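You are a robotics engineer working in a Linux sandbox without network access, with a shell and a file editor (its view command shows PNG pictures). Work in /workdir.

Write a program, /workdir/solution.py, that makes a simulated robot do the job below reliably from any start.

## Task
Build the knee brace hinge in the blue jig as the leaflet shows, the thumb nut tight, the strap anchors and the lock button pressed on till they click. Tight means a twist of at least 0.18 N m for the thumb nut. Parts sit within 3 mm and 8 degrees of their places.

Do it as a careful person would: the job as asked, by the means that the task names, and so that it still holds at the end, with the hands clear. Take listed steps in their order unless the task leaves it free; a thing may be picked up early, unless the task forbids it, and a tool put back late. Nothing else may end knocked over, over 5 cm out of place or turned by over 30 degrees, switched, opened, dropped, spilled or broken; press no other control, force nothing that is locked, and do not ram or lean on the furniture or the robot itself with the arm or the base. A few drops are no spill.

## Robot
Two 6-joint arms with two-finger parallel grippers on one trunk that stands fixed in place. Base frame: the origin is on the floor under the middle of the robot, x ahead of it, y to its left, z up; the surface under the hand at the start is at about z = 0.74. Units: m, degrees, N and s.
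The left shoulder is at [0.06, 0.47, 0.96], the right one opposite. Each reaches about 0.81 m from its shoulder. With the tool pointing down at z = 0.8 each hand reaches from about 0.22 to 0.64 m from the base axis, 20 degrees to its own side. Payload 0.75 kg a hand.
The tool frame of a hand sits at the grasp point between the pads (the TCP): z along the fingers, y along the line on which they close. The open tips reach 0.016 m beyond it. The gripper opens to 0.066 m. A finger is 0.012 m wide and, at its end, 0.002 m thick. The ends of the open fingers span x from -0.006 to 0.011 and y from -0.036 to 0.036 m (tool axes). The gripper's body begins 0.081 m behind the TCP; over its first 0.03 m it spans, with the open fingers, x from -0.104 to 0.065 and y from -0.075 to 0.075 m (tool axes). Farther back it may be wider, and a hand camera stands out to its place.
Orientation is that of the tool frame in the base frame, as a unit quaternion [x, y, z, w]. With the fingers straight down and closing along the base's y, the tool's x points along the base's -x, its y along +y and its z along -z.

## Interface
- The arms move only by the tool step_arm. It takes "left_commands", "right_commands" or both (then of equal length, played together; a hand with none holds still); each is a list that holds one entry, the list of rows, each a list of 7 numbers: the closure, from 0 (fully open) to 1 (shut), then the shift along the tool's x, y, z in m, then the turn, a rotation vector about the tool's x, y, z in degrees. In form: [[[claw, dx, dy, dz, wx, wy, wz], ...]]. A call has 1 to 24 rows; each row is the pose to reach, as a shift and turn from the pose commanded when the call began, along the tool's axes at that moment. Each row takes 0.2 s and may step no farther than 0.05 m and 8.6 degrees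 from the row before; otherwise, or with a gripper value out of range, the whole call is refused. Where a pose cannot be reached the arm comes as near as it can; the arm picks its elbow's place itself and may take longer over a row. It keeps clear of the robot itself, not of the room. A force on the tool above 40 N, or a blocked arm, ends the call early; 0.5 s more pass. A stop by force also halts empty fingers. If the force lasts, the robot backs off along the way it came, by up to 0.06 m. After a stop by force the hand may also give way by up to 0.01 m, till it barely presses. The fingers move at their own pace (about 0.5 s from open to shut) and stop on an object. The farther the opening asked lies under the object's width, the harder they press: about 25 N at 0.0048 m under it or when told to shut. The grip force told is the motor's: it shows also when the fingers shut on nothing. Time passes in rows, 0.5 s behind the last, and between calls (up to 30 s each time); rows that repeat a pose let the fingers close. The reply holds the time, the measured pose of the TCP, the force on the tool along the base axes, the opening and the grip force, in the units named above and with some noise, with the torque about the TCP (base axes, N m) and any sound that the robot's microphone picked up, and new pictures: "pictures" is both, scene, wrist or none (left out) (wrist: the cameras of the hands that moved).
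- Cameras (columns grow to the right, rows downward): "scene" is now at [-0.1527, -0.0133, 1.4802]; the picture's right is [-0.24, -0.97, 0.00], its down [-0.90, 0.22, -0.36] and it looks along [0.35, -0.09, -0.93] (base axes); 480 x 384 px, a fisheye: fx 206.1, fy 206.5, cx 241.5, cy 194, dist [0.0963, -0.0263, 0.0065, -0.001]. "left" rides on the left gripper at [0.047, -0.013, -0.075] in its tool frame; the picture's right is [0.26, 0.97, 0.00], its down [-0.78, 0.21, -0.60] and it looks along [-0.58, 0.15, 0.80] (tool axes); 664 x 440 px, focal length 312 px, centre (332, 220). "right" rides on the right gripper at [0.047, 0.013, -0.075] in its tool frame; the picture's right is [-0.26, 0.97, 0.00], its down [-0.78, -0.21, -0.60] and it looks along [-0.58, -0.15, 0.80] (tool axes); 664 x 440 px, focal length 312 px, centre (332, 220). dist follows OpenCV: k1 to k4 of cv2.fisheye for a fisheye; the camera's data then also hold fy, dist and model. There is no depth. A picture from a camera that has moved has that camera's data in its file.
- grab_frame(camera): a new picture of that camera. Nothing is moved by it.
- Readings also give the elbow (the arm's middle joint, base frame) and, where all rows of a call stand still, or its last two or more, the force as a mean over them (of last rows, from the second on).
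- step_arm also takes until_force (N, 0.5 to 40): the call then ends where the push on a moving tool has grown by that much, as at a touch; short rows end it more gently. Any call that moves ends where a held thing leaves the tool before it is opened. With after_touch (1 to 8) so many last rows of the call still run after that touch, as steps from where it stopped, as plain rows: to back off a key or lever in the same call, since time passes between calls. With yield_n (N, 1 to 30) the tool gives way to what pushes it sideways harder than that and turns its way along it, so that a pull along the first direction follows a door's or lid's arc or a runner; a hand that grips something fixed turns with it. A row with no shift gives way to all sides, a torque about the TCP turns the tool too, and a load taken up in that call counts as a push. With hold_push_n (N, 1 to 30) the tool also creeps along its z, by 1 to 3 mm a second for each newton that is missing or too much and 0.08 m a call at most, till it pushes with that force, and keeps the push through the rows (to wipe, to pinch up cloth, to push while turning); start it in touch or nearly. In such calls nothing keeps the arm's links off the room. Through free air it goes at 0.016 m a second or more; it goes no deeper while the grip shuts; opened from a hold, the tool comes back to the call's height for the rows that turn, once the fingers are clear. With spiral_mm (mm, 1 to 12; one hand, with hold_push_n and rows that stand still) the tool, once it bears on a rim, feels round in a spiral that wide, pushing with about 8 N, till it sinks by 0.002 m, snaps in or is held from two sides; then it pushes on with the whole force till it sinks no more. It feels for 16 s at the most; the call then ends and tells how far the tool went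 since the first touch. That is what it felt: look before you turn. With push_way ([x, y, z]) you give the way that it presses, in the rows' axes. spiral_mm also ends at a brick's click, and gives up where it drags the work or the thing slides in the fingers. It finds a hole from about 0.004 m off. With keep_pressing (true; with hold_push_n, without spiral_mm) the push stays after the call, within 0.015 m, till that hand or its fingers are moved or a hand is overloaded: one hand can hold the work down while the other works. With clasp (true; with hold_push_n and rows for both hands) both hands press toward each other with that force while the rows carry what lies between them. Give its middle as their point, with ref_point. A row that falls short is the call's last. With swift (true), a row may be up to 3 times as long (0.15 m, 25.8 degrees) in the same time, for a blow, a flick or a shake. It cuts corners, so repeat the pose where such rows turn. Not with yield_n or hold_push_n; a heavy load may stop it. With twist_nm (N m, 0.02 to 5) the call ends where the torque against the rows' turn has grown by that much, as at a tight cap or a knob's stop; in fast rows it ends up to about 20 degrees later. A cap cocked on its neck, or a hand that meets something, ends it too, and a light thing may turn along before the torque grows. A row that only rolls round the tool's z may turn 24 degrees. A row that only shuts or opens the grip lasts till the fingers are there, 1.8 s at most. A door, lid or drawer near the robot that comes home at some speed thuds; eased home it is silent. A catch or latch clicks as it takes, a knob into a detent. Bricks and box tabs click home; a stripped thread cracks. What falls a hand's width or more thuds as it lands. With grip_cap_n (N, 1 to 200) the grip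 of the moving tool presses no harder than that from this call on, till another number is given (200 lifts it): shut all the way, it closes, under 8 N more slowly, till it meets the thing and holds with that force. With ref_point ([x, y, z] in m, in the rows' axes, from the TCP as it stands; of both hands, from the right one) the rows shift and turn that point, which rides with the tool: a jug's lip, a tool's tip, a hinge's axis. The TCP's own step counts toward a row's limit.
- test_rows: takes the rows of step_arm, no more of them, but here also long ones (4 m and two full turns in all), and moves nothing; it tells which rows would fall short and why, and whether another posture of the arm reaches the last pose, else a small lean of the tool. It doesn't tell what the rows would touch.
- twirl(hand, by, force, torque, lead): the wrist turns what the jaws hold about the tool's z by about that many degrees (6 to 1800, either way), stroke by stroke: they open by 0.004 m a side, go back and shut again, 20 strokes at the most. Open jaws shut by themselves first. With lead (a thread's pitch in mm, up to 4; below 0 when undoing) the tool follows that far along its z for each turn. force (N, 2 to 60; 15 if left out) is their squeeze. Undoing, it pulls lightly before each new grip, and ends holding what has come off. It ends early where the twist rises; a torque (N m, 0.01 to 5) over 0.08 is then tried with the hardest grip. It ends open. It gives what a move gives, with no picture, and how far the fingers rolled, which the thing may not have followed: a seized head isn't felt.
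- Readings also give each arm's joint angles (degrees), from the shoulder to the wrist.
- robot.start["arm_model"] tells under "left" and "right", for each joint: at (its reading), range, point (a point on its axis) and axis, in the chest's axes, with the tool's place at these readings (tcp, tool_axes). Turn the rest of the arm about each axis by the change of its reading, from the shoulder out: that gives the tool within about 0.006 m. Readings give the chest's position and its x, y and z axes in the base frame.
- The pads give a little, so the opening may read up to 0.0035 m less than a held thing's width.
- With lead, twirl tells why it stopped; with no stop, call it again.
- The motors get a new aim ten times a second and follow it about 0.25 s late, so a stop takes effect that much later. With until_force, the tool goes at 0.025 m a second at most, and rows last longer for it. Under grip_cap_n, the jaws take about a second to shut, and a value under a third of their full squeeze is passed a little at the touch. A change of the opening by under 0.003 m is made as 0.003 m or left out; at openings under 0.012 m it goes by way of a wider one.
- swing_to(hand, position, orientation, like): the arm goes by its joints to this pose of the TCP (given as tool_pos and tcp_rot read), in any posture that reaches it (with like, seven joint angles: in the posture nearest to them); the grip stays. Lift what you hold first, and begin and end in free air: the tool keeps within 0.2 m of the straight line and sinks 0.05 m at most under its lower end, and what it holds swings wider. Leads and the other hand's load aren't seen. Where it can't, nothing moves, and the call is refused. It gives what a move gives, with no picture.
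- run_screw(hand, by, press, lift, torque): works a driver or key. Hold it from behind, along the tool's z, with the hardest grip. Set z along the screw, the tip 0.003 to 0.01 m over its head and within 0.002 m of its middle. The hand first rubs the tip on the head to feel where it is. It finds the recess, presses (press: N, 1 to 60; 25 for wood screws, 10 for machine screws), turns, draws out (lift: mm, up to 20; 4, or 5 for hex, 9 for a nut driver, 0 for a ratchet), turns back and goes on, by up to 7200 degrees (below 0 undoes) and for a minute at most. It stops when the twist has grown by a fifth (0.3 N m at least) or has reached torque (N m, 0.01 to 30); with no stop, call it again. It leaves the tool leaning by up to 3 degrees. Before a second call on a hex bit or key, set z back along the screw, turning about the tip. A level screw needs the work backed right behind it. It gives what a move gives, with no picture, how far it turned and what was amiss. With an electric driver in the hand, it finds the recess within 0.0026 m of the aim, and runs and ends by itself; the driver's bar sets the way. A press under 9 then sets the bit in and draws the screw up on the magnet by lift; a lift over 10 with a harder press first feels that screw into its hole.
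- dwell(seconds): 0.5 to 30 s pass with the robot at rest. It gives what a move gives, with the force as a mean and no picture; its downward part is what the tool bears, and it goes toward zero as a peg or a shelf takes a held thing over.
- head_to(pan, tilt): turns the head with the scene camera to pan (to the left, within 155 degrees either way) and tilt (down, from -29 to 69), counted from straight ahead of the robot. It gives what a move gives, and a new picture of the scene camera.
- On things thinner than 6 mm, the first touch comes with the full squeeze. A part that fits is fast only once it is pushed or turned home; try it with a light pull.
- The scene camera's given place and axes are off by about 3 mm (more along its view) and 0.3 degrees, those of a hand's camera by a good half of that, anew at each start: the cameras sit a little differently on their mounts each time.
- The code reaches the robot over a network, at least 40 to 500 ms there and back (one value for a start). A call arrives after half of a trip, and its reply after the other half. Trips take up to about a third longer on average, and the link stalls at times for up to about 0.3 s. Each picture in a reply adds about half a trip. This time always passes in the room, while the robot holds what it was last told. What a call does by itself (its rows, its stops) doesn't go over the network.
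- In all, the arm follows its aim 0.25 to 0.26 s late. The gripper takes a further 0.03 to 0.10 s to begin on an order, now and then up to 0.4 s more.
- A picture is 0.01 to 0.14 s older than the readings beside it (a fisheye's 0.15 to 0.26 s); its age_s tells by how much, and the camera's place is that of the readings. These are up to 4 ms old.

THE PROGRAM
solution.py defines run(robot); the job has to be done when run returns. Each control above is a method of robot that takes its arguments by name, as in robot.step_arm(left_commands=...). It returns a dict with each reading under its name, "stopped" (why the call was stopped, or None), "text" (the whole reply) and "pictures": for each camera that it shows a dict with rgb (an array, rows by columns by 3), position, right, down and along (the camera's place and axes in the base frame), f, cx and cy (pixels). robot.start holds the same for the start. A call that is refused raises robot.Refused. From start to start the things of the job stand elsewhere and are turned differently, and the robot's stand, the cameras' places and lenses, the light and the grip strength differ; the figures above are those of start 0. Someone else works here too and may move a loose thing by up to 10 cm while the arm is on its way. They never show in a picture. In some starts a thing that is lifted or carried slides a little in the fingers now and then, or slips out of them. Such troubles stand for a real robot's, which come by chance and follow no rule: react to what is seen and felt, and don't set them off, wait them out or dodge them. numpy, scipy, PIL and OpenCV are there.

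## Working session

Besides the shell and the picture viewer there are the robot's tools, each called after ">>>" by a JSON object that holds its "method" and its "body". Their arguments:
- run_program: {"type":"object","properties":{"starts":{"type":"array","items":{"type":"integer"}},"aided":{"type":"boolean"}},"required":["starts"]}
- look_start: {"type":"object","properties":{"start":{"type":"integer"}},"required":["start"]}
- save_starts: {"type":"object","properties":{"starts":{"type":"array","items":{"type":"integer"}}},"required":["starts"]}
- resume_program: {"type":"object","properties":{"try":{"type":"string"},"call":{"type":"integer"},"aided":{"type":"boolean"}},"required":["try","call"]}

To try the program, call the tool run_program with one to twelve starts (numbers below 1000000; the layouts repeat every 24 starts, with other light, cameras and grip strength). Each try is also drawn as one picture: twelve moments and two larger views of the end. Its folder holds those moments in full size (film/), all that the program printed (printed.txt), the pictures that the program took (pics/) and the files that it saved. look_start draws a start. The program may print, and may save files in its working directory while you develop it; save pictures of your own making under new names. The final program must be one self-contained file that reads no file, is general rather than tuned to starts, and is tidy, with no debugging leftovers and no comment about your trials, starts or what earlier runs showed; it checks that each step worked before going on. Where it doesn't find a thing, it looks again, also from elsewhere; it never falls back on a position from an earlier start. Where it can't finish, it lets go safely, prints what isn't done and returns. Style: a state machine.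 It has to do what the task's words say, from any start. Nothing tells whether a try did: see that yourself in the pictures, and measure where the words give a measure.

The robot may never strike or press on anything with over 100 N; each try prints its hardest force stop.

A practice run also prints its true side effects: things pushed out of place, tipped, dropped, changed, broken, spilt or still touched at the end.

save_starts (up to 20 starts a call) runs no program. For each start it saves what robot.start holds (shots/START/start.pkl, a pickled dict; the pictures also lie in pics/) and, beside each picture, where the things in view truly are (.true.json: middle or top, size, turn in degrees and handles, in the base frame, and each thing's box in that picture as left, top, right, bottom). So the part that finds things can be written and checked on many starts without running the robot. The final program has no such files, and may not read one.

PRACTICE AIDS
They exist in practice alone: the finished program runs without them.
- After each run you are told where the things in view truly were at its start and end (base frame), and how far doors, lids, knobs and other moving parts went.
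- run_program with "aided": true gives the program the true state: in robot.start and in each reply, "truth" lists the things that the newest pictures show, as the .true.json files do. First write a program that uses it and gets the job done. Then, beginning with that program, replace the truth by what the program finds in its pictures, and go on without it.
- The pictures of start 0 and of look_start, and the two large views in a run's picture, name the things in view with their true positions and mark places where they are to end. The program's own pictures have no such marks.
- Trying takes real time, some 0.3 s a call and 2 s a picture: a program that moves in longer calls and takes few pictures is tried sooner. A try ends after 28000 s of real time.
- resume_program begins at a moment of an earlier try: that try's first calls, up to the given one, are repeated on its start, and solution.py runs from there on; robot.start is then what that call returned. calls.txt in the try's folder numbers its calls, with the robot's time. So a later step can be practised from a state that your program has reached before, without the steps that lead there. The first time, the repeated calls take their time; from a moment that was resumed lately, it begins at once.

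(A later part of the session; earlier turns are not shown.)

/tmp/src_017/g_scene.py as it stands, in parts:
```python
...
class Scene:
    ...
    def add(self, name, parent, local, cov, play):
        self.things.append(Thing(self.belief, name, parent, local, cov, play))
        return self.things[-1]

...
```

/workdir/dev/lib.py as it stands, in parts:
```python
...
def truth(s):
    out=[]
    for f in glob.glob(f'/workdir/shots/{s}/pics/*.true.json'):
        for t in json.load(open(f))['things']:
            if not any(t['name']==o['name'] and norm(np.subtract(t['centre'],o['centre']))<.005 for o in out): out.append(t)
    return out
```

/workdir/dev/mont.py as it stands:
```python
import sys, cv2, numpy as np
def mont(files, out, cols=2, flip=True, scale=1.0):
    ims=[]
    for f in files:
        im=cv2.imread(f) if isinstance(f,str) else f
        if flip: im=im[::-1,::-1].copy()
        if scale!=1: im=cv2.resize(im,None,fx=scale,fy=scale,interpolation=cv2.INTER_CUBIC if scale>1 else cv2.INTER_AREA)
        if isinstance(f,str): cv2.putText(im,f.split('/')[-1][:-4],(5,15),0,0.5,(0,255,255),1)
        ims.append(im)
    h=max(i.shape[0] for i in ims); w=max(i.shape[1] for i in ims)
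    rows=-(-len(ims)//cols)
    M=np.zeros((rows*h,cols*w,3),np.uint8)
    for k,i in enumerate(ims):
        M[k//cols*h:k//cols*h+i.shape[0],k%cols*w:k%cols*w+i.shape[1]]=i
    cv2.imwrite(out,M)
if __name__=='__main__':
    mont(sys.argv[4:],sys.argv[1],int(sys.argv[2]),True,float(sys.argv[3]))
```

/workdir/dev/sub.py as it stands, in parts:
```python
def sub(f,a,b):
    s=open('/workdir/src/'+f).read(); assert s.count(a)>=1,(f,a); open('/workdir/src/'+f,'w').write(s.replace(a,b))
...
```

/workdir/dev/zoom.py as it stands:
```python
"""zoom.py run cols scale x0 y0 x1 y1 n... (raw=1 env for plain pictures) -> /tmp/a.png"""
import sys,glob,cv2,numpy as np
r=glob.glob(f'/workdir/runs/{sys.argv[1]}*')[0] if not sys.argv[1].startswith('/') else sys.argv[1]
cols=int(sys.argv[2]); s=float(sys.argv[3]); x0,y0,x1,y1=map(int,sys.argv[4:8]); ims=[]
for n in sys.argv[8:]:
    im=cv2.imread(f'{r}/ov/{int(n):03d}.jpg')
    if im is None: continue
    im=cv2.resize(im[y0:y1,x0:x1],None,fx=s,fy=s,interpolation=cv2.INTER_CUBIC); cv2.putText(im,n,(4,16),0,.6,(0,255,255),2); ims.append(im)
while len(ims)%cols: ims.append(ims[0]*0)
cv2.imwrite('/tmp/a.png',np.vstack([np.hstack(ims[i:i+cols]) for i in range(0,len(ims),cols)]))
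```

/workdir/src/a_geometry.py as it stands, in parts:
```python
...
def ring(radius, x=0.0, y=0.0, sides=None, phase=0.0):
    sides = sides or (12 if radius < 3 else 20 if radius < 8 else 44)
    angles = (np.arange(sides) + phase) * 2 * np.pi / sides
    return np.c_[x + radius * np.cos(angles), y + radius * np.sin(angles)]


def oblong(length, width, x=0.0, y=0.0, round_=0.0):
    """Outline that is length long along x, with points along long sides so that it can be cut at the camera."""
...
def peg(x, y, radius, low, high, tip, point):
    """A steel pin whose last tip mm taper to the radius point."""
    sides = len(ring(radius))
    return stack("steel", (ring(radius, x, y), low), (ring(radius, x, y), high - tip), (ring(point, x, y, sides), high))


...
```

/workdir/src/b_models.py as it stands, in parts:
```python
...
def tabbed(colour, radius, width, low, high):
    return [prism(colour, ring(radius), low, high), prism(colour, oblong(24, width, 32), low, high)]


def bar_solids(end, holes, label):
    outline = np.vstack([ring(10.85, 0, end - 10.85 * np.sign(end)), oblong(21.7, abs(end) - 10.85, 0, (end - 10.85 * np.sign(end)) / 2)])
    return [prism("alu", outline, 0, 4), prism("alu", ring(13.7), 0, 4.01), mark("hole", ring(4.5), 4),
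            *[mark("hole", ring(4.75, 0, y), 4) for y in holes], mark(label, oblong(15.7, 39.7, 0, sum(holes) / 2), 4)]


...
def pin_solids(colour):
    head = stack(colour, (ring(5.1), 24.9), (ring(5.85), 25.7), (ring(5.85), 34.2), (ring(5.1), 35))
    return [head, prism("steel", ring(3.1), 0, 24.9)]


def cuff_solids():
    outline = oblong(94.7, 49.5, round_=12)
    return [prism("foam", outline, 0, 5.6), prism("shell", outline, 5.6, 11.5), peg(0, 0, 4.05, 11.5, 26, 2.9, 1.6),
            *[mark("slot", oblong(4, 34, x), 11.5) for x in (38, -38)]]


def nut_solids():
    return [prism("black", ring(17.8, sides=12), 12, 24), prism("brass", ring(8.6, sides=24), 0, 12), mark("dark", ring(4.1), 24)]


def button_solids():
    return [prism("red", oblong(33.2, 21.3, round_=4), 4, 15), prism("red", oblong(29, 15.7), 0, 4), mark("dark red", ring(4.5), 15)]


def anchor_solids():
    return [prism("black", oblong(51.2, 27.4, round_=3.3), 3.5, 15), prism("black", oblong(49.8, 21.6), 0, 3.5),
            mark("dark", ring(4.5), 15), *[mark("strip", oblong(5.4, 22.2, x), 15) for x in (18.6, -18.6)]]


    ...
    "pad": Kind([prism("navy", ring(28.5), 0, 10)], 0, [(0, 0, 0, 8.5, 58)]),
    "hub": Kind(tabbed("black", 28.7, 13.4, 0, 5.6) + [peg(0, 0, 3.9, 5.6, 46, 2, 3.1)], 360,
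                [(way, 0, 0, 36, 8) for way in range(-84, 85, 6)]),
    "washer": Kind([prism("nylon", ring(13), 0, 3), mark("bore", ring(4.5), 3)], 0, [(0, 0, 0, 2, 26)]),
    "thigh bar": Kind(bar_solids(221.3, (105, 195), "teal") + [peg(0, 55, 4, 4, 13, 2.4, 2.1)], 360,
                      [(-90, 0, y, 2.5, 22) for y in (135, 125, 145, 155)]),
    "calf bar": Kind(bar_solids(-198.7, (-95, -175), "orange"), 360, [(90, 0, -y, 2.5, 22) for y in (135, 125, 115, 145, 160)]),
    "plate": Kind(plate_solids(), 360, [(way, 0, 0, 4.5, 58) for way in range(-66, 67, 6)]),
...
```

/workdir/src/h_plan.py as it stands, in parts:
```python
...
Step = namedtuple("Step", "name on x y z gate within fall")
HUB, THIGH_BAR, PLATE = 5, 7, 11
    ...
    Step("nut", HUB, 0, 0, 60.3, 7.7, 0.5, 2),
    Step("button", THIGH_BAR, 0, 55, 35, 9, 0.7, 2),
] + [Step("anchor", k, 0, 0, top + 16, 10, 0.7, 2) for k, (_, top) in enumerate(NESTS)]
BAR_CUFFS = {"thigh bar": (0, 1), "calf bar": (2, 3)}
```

```bash
cd /workdir; python3 - <<'E'
import sys; sys.path.insert(0,'dev')
from lib import *
seen={}
for s in range(20):
    for t in truth(s):
        seen.setdefault(t['name'],set()).add(tuple(t['size']))
for k,v in seen.items(): print(k,v)
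print(json.load(open('dev/D.json')))
E
cat dev/u.py; cat dev/sub.py
```

```text
round knee pad {(0.058, 0.058, 0.01)}
hinge hub {(0.058, 0.073, 0.046)}
long thigh bar {(0.236, 0.028, 0.013)}
nylon washer {(0.026, 0.026, 0.003)}
short calf bar {(0.214, 0.028, 0.004)}
angle plate {(0.058, 0.073, 0.008)}
green stop pin {(0.012, 0.012, 0.035)}
red stop pin {(0.012, 0.012, 0.035)}
padded cuff {(0.05, 0.095, 0.026)}
thumb nut {(0.036, 0.036, 0.024)}
lock button {(0.022, 0.034, 0.015)}
strap anchor {(0.028, 0.052, 0.015)}
{'j_x': 60.82127348369589, 'j_l': 238.98483002594426, 'j_r': -218.97176969906735, 'j_z': 12.37549286315661, 'yA': 195.01340157295616, 'yB': 105.00483139992356, 'yC': -94.9624176079306, 'yD': -174.9306637606475, 'bx': 79.84910517137521, 'by': 37.769196812749485, 'zT': 19.0126213235428, 'zC': 26.11602256534012, 'pr': 2.7839346353915384, 'p_sy': 28.48309573474247, 'p_sx': 28.025727875543673, 'p_ex': 51.1814323146211, 'pT': 27.97558538033497, 'pC': 35.136556159783545, 'p_tip': 1.9559580404112225, 'p_pt': 1.935699548196041, 'h_xy': 23.14584470008818, 'pH': 28.513667230260417, 't_x': 38.062196518938485, 't_y': 10.60662106052268, 't_z': 55.55899129560426, 'bo_x': 51.83483347887457, 'bo_l': 230.94128297649894, 'bo_r': -211.0509158882111, 'bo_rad': 3.866414784232458, 'bo_z': 16.672381029510582, 'tr_x': 109.88683840416817, 'tr_y': 519.4046343153776, 'tr_z': 6.954755103896575, 'tr_cx': 1.5455547340902793, 'tr_cy': 9.824257871434096, 'ra_x': 94.53311143570735, 'ra_y': 7.0, 'ra_cx': -0.9337771285839986, 'ra1': 110.0, 'ra2': 235.0, 'ra_z': 17.018648096043137, 'pb_x': 20.0, 'pb_y': 62.0, 'pb_cx': -28.5, 'pb_cy': -102.0, 'pb_z': 22.0, 'pb_r': 3.0, 'wp_r': 1.7795266440909165, 'wp_z': 23.306809678669573, 'wp_tip': 2.0, 'wp_pt': 2.7806362494073498, 'wb_r': 6.0, 'pp_z': 23, 'pad_r':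 28.020961710048173, 'pad_z': 10, 'hub_r': 28.67418789560973, 'hub_z': 5.372593047476166, 'hub_tx': 43.7337736685186, 'hub_tw': 13.226173459201167, 'post_r': 3.881821994796095, 'post_z': 46, 'post_tip': 1.9443924091729468, 'post_pt': 3.1218722762811724, 'w_r': 12.995132362331619, 'w_z': 3, 'w_h': 4.4961919395402195, 'bar_w': 21.644997265266003, 'bar_z': 4, 'bar_b': 13.678081071295013, 'bar_h': 4.461971437052777, 'bar_sh': 4.751725980599108, 'th_e': 221.27104388256504, 'th_h1': 104.8723530118418, 'th_h2': 194.67606304518588, 'th_s': 55.02901362198987, 'th_sr': 4.008037438522169, 'th_sz': 13, 'th_st': 2.3871071588575594, 'th_sp': 2.0573726145626248, 'th_ly': 149.87444217089532, 'lab_l': 39.661076159065765, 'lab_w': 15.698129666988123, 'ca_e': 198.71630132479933, 'ca_h1': 94.75483895852106, 'ca_h2': 174.73501351087404, 'ca_ly': 134.78369000529608, 'pl_r': 29.0014671686069, 'pl_z': 8, 'pl_tx': 44.01820997209204, 'pl_tw': 14.167684083534004, 'pl_h': 4.440665105478569, 'pl_hr': 21.498285384835008, 'pl_ha': 29.93675253826757, 'pl_hh': 3.4391138935790546, 'pin_r': 5.844245221823684, 'pin_z0': 24.851929029484054, 'pin_z': 35, 'pin_s': 3.243645023137528, 'pin_b': 0.7744819200754893, 'cf_x': 94.65747218146727, 'cf_y': 49.40933281284014, 'cf_r': 12.028499730716513, 'cf_z': 11.069803510323872, 'cf_z0': 5.624064764169013, 'cf_in': 0, 'cf_sr': 4.097971909413187, 'cf_sz': 26, 'cf_st': 2.8910446590214427, 'cf_sp': 1.5427654041725134, 'cf_mx': 38.092056333491605, 'cf_ml': 3.9390030251028834, 'cf_mw': 33.85829403040812, 'nut_r': 17.802487811827042, 'nut_z0': 11.9662258188676, 'nut_z': 24, 'nut_br': 8.587691445450307, 'nut_h': 4.060907523468374, 'bt_x': 32.99103239444966, 'bt_y': 21.18673919748156, 'bt_r': 4.002895544450217, 'bt_z0': 4.036658459440215, 'bt_z': 15, 'bt_fx': 29.01187179451352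, 'bt_fy': 15.692533062246266, 'bt_h': 5.599451483663299, 'an_x': 51.04369319754325, 'an_y': 27.330605967603724, 'an_r': 3.2979228769559445, 'an_z0': 3.525551396540554, 'an_z': 15, 'an_fx': 49.79440024111287, 'an_fy': 21.565762915343768, 'an_h': 4.569541826057049, 'an_mx': 18.58948125993146, 'an_ml': 5.369820715761922, 'an_mw': 22.187314924604998, 'f_xa': 8.814608083829699, 'f_xb': -1.0659619675868917, 'f_y0': -0.2380519943288803, 'f_to': 1.5120785511793924, 'f_xf': -26.318441924188456, 'f_yi': 6.502139577389436, 'f_xn': 19.343843639023078, 'f_yo': 22.644603039694584, 'f_yn': 5.0}
import json, cv2, numpy as np, pickle
from scipy.spatial.transform import Rotation as Rot
np.set_printoptions(precision=4, suppress=True, linewidth=170)
def cam(path):
    j=json.load(open(path+'.json')); R=np.array([j['right'],j['down'],j['along']]).T
    u,_,v=np.linalg.svd(R); j['R']=u@v; j['p']=np.array(j['position']); return j
def ray(c,u,v,flip=True):
    if flip: u,v=663-u,439-v
    d=c['R']@np.array([(u-c['cx'])/c['f'],(v-c['cy'])/c['f'],1]); return d/np.linalg.norm(d)
def onz(c,u,v,z,flip=True):
    d=ray(c,u,v,flip); return c['p']+d*(z-c['p'][2])/d[2]
def tri(obs):
    A=np.zeros((3,3));b=np.zeros(3)
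    for c,u,v in obs:
        d=ray(c,u,v);M=np.eye(3)-np.outer(d,d);A+=M;b+=M@c['p']
    return np.linalg.solve(A,b)
def sub(f,a,b):
    s=open('/workdir/src/'+f).read(); assert s.count(a)>=1,(f,a); open('/workdir/src/'+f,'w').write(s.replace(a,b))
def between(f,a,b,new):
    s=open('/workdir/src/'+f).read(); i=s.index(a); j=s.index(b,i) if b else len(s); open('/workdir/src/'+f,'w').write(s[:i]+new+s[j:])
```

```bash
cd /workdir; python3 dev/zoom.py 021 3 2.2 232 130 432 330 976 983 985 992 1006 1020 1029 1035 1066; ls runs/021_start3/pics | tail -5
```

```text
982_left.png
987_left.json
987_left.png
996_left.json
996_left.png
```

View /tmp/a.png

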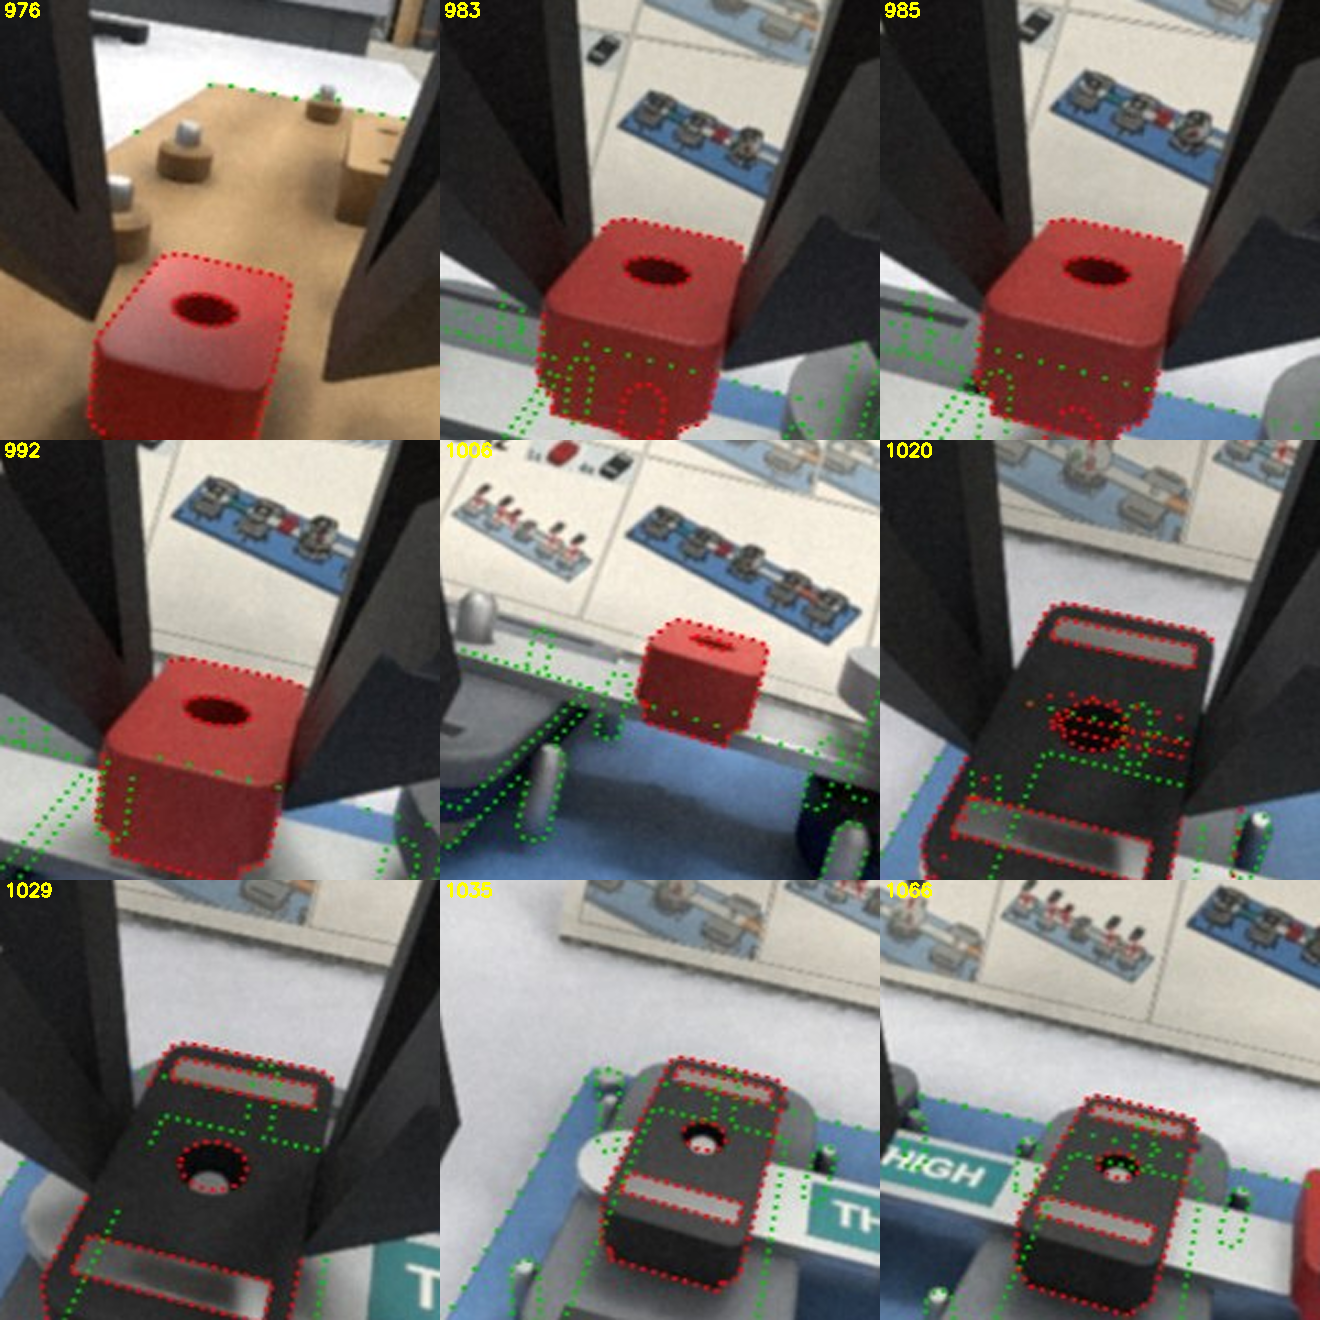

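```bash
cd /workdir; python3 - <<'E'
import sys; sys.path.insert(0,'dev')
from sub import *
sub('b_models.py','ring(10.85, 0, end - 10.85 * np.sign(end)), oblong(21.7, abs(end) - 10.85, 0, (end - 10.85 * np.sign(end)) / 2)','ring(11, 0, end - 11 * np.sign(end)), oblong(22, abs(end) - 11, 0, (end - 11 * np.sign(end)) / 2)')
sub('b_models.py','ring(13.7)','ring(13.9)')
sub('b_models.py','(ring(5.1), 24.9), (ring(5.85), 25.7), (ring(5.85), 34.2), (ring(5.1), 35)','(ring(5.2), 25), (ring(5.95), 25.7), (ring(5.95), 34.3), (ring(5.2), 35)')
sub('b_models.py','ring(3.1), 0, 24.9','ring(3), 0, 25')
sub('b_models.py','oblong(94.7, 49.5, round_=12)','oblong(94.9, 49.8, round_=12)')
sub('b_models.py','ring(17.8, sides=12)','ring(18, sides=12)')
sub('b_models.py','oblong(33.2, 21.3, round_=4)','oblong(33.8, 21.9, round_=4)')
sub('b_models.py','oblong(51.2, 27.4, round_=3.3)','oblong(51.7, 27.8, round_=3.3)')
sub('b_models.py','tabbed("black", 28.7, 13.4, 0, 5.6) + [peg(0, 0, 3.9, 5.6, 46, 2, 3.1)]','tabbed("black", 28.9, 13.7, 0, 5.7) + [peg(0, 0, 3.95, 5.7, 46, 2, 3.1)]')
sub('b_models.py','bar_solids(221.3,','bar_solids(221.6,')
sub('b_models.py','bar_solids(-198.7,','bar_solids(-199.2,')
sub('h_plan.py','Step("button", THIGH_BAR, 0, 55, 35, 9, 0.7, 2)','Step("button", THIGH_BAR, 0, 55, 31, 9, 0.7, 2)')
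sub('h_plan.py','Step("anchor", k, 0, 0, top + 16, 10, 0.7, 2)','Step("anchor", k, 0, 0, top + 12, 10, 0.7, 2)')
E
time python3 dev/t_plan.py 15 0 1 2 3 4 5 6 7
```

```text
0 1 [0.586 0.016] -1 | butto:NONE | ancho:l c2 t15 11>-1 d1 | ? | ancho:l c3 t23 0>-1 d2 | ? | ancho:r c4 t31 0>-1 d2 | ? | ancho:r c2 t15 0>-1 d1
1 1 [0.586 0.01 ] -1 | ? | relay:r c2 t15 | butto:l c5 t35 -75>-1 d2 | ancho:l c2 t15 -12>-1 d1 | ? | ancho:l c3 t23 0>-1 d2 | ? | ancho:r c4 t31 0>-1 d2 | ? | ancho:r c2 t15 0>-1 d1
2 1 [0.595 0.008] 0 | relay:r c5 t43 | butto:l c6 t35 -75>0 d2 | ? | ancho:l c2 t15 0>0 d1 | ? | ancho:l c3 t23 0>0 d2 | ? | ancho:r c4 t31 0>0 d2 | ? | ancho:r c2 t15 0>0 d1
3 1 [0.589 0.01 ] -1 | relay:r c2 t15 | butto:l c5 t35 -79>-1 d2 | ? | ancho:l c2 t15 0>-1 d1 | ? | ancho:l c3 t23 0>-1 d2 | ? | ancho:r c4 t31 0>-1 d2 | ? | ancho:r c2 t15 0>-1 d1
4 1 [0.586 0.011] 0 | relay:r c2 t15 | butto:l c5 t35 -75>0 d2 | ? | ancho:l c2 t15 0>0 d1 | ? | ancho:l c3 t23 0>0 d2 | ? | ancho:r c4 t31 0>0 d2 | ? | ancho:r c2 t15 0>0 d1
5 1 [0.589 0.013] -1 | relay:r c6 t43 | butto:l c5 t35 -73>-1 d2 | ? | ancho:l c2 t15 0>-1 d1 | ? | ancho:l c3 t23 0>-1 d2 | ? | ancho:r c4 t31 0>-1 d2 | ? | ancho:r c2 t15 0>-1 d1
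6 1 [0.592 0.01 ] -1 | relay:r c1 t15 | butto:l c6 t35 -90>-1 d2 | ? | ancho:l c2 t15 0>-1 d1 | ? | ancho:l c3 t23 0>-1 d2 | ? | ancho:r c4 t31 0>-1 d2 | ? | ancho:r c2 t15 0>-1 d1
7 1 [0.601 0.01 ] -1 | relay:r c2 t23 | butto:l c6 t39 -118>-1 d2 | ? | ancho:l c2 t15 0>-1 d1 | ? | ancho:l c3 t27 0>-1 d2 | ? | ancho:r c5 t31 0>-1 d2 | ? | ancho:r c2 t15 0>-1 d1
real	0m8.510s
user	0m8.462s
sys	0m0.121s
```

```bash
cd /workdir; python3 - <<'E'
import sys; sys.path.insert(0,'dev')
from lib import *
for s in range(20):
    print(s,[(t['name'].split()[-1],t['centre'][:2],t['yaw']) for t in truth(s) if t['name'].split()[-1] in ('button','nut')], len(truth(s)))
E
grep -h "! " runs/01[5-9]*/log.txt runs/02*/log.txt | cut -c1-250 | sed 's/^\[[^]]*\]//' | sort | uniq -c | sort -rn | head -20
```

```text
0 [('nut', [0.656, -0.278], -113.0), ('button', [0.771, -0.35], -117.0)] 16
1 [('nut', [0.658, -0.316], -128.0)] 16
2 [('nut', [0.694, -0.278], -73.0), ('button', [0.769, -0.41], -92.0)] 16
3 [('nut', [0.628, -0.289], -53.0), ('button', [0.665, -0.355], -51.0)] 16
4 [('nut', [0.696, -0.311], -61.0), ('button', [0.596, -0.299], -89.0)] 16
5 [('nut', [0.643, -0.269], -101.0), ('button', [0.768, -0.341], -81.0)] 16
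6 [('nut', [0.706, -0.222], -72.0), ('button', [0.603, -0.319], -79.0)] 16
7 [('nut', [0.764, -0.292], -62.0), ('button', [0.698, -0.433], -58.0)] 16
8 [('nut', [0.566, -0.257], -89.0), ('button', [0.699, -0.406], -70.0)] 16
9 [('nut', [0.743, -0.287], -114.0), ('button', [0.712, -0.402], -96.0)] 16
10 [('nut', [0.698, -0.312], -103.0), ('button', [0.626, -0.276], -105.0)] 16
11 [('nut', [0.689, -0.209], -66.0)] 16
12 [('nut', [0.67, -0.244], -128.0), ('button', [0.577, -0.337], -63.0)] 16
13 [('nut', [0.673, -0.281], -79.0), ('button', [0.576, -0.398], -112.0)] 16
14 [('nut', [0.638, -0.274], -118.0), ('button', [0.706, -0.348], -78.0)] 16
15 [('nut', [0.69, -0.292], -120.0), ('button', [0.75, -0.4], -116.0)] 16
16 [('nut', [0.696, -0.204], -120.0), ('button', [0.673, -0.313], -122.0)] 16
17 [('nut', [0.693, -0.294], -105.0), ('button', [0.693, -0.376], -118.0)] 16
18 [('nut', [0.773, -0.303], -104.0), ('button', [0.628, -0.323], -104.0)] 16
19 [('nut', [0.564, -0.248], -98.0), ('button', [0.639, -0.398], -57.0)] 16
      5      ! step_arm stopped in row 2 (left hand): the held thing left the tool; the commanded pose is now the measured one ['stopped in row 2 (left hand): the held thing left the tool; the commanded pose is now the measured one']
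      1      ! step_arm stopped in row 20 (left hand): the held thing left the tool; the commanded pose is now the measured one ['stopped in row 20 (left hand): the held thing left the tool; the commanded pose is now the measured one']
```

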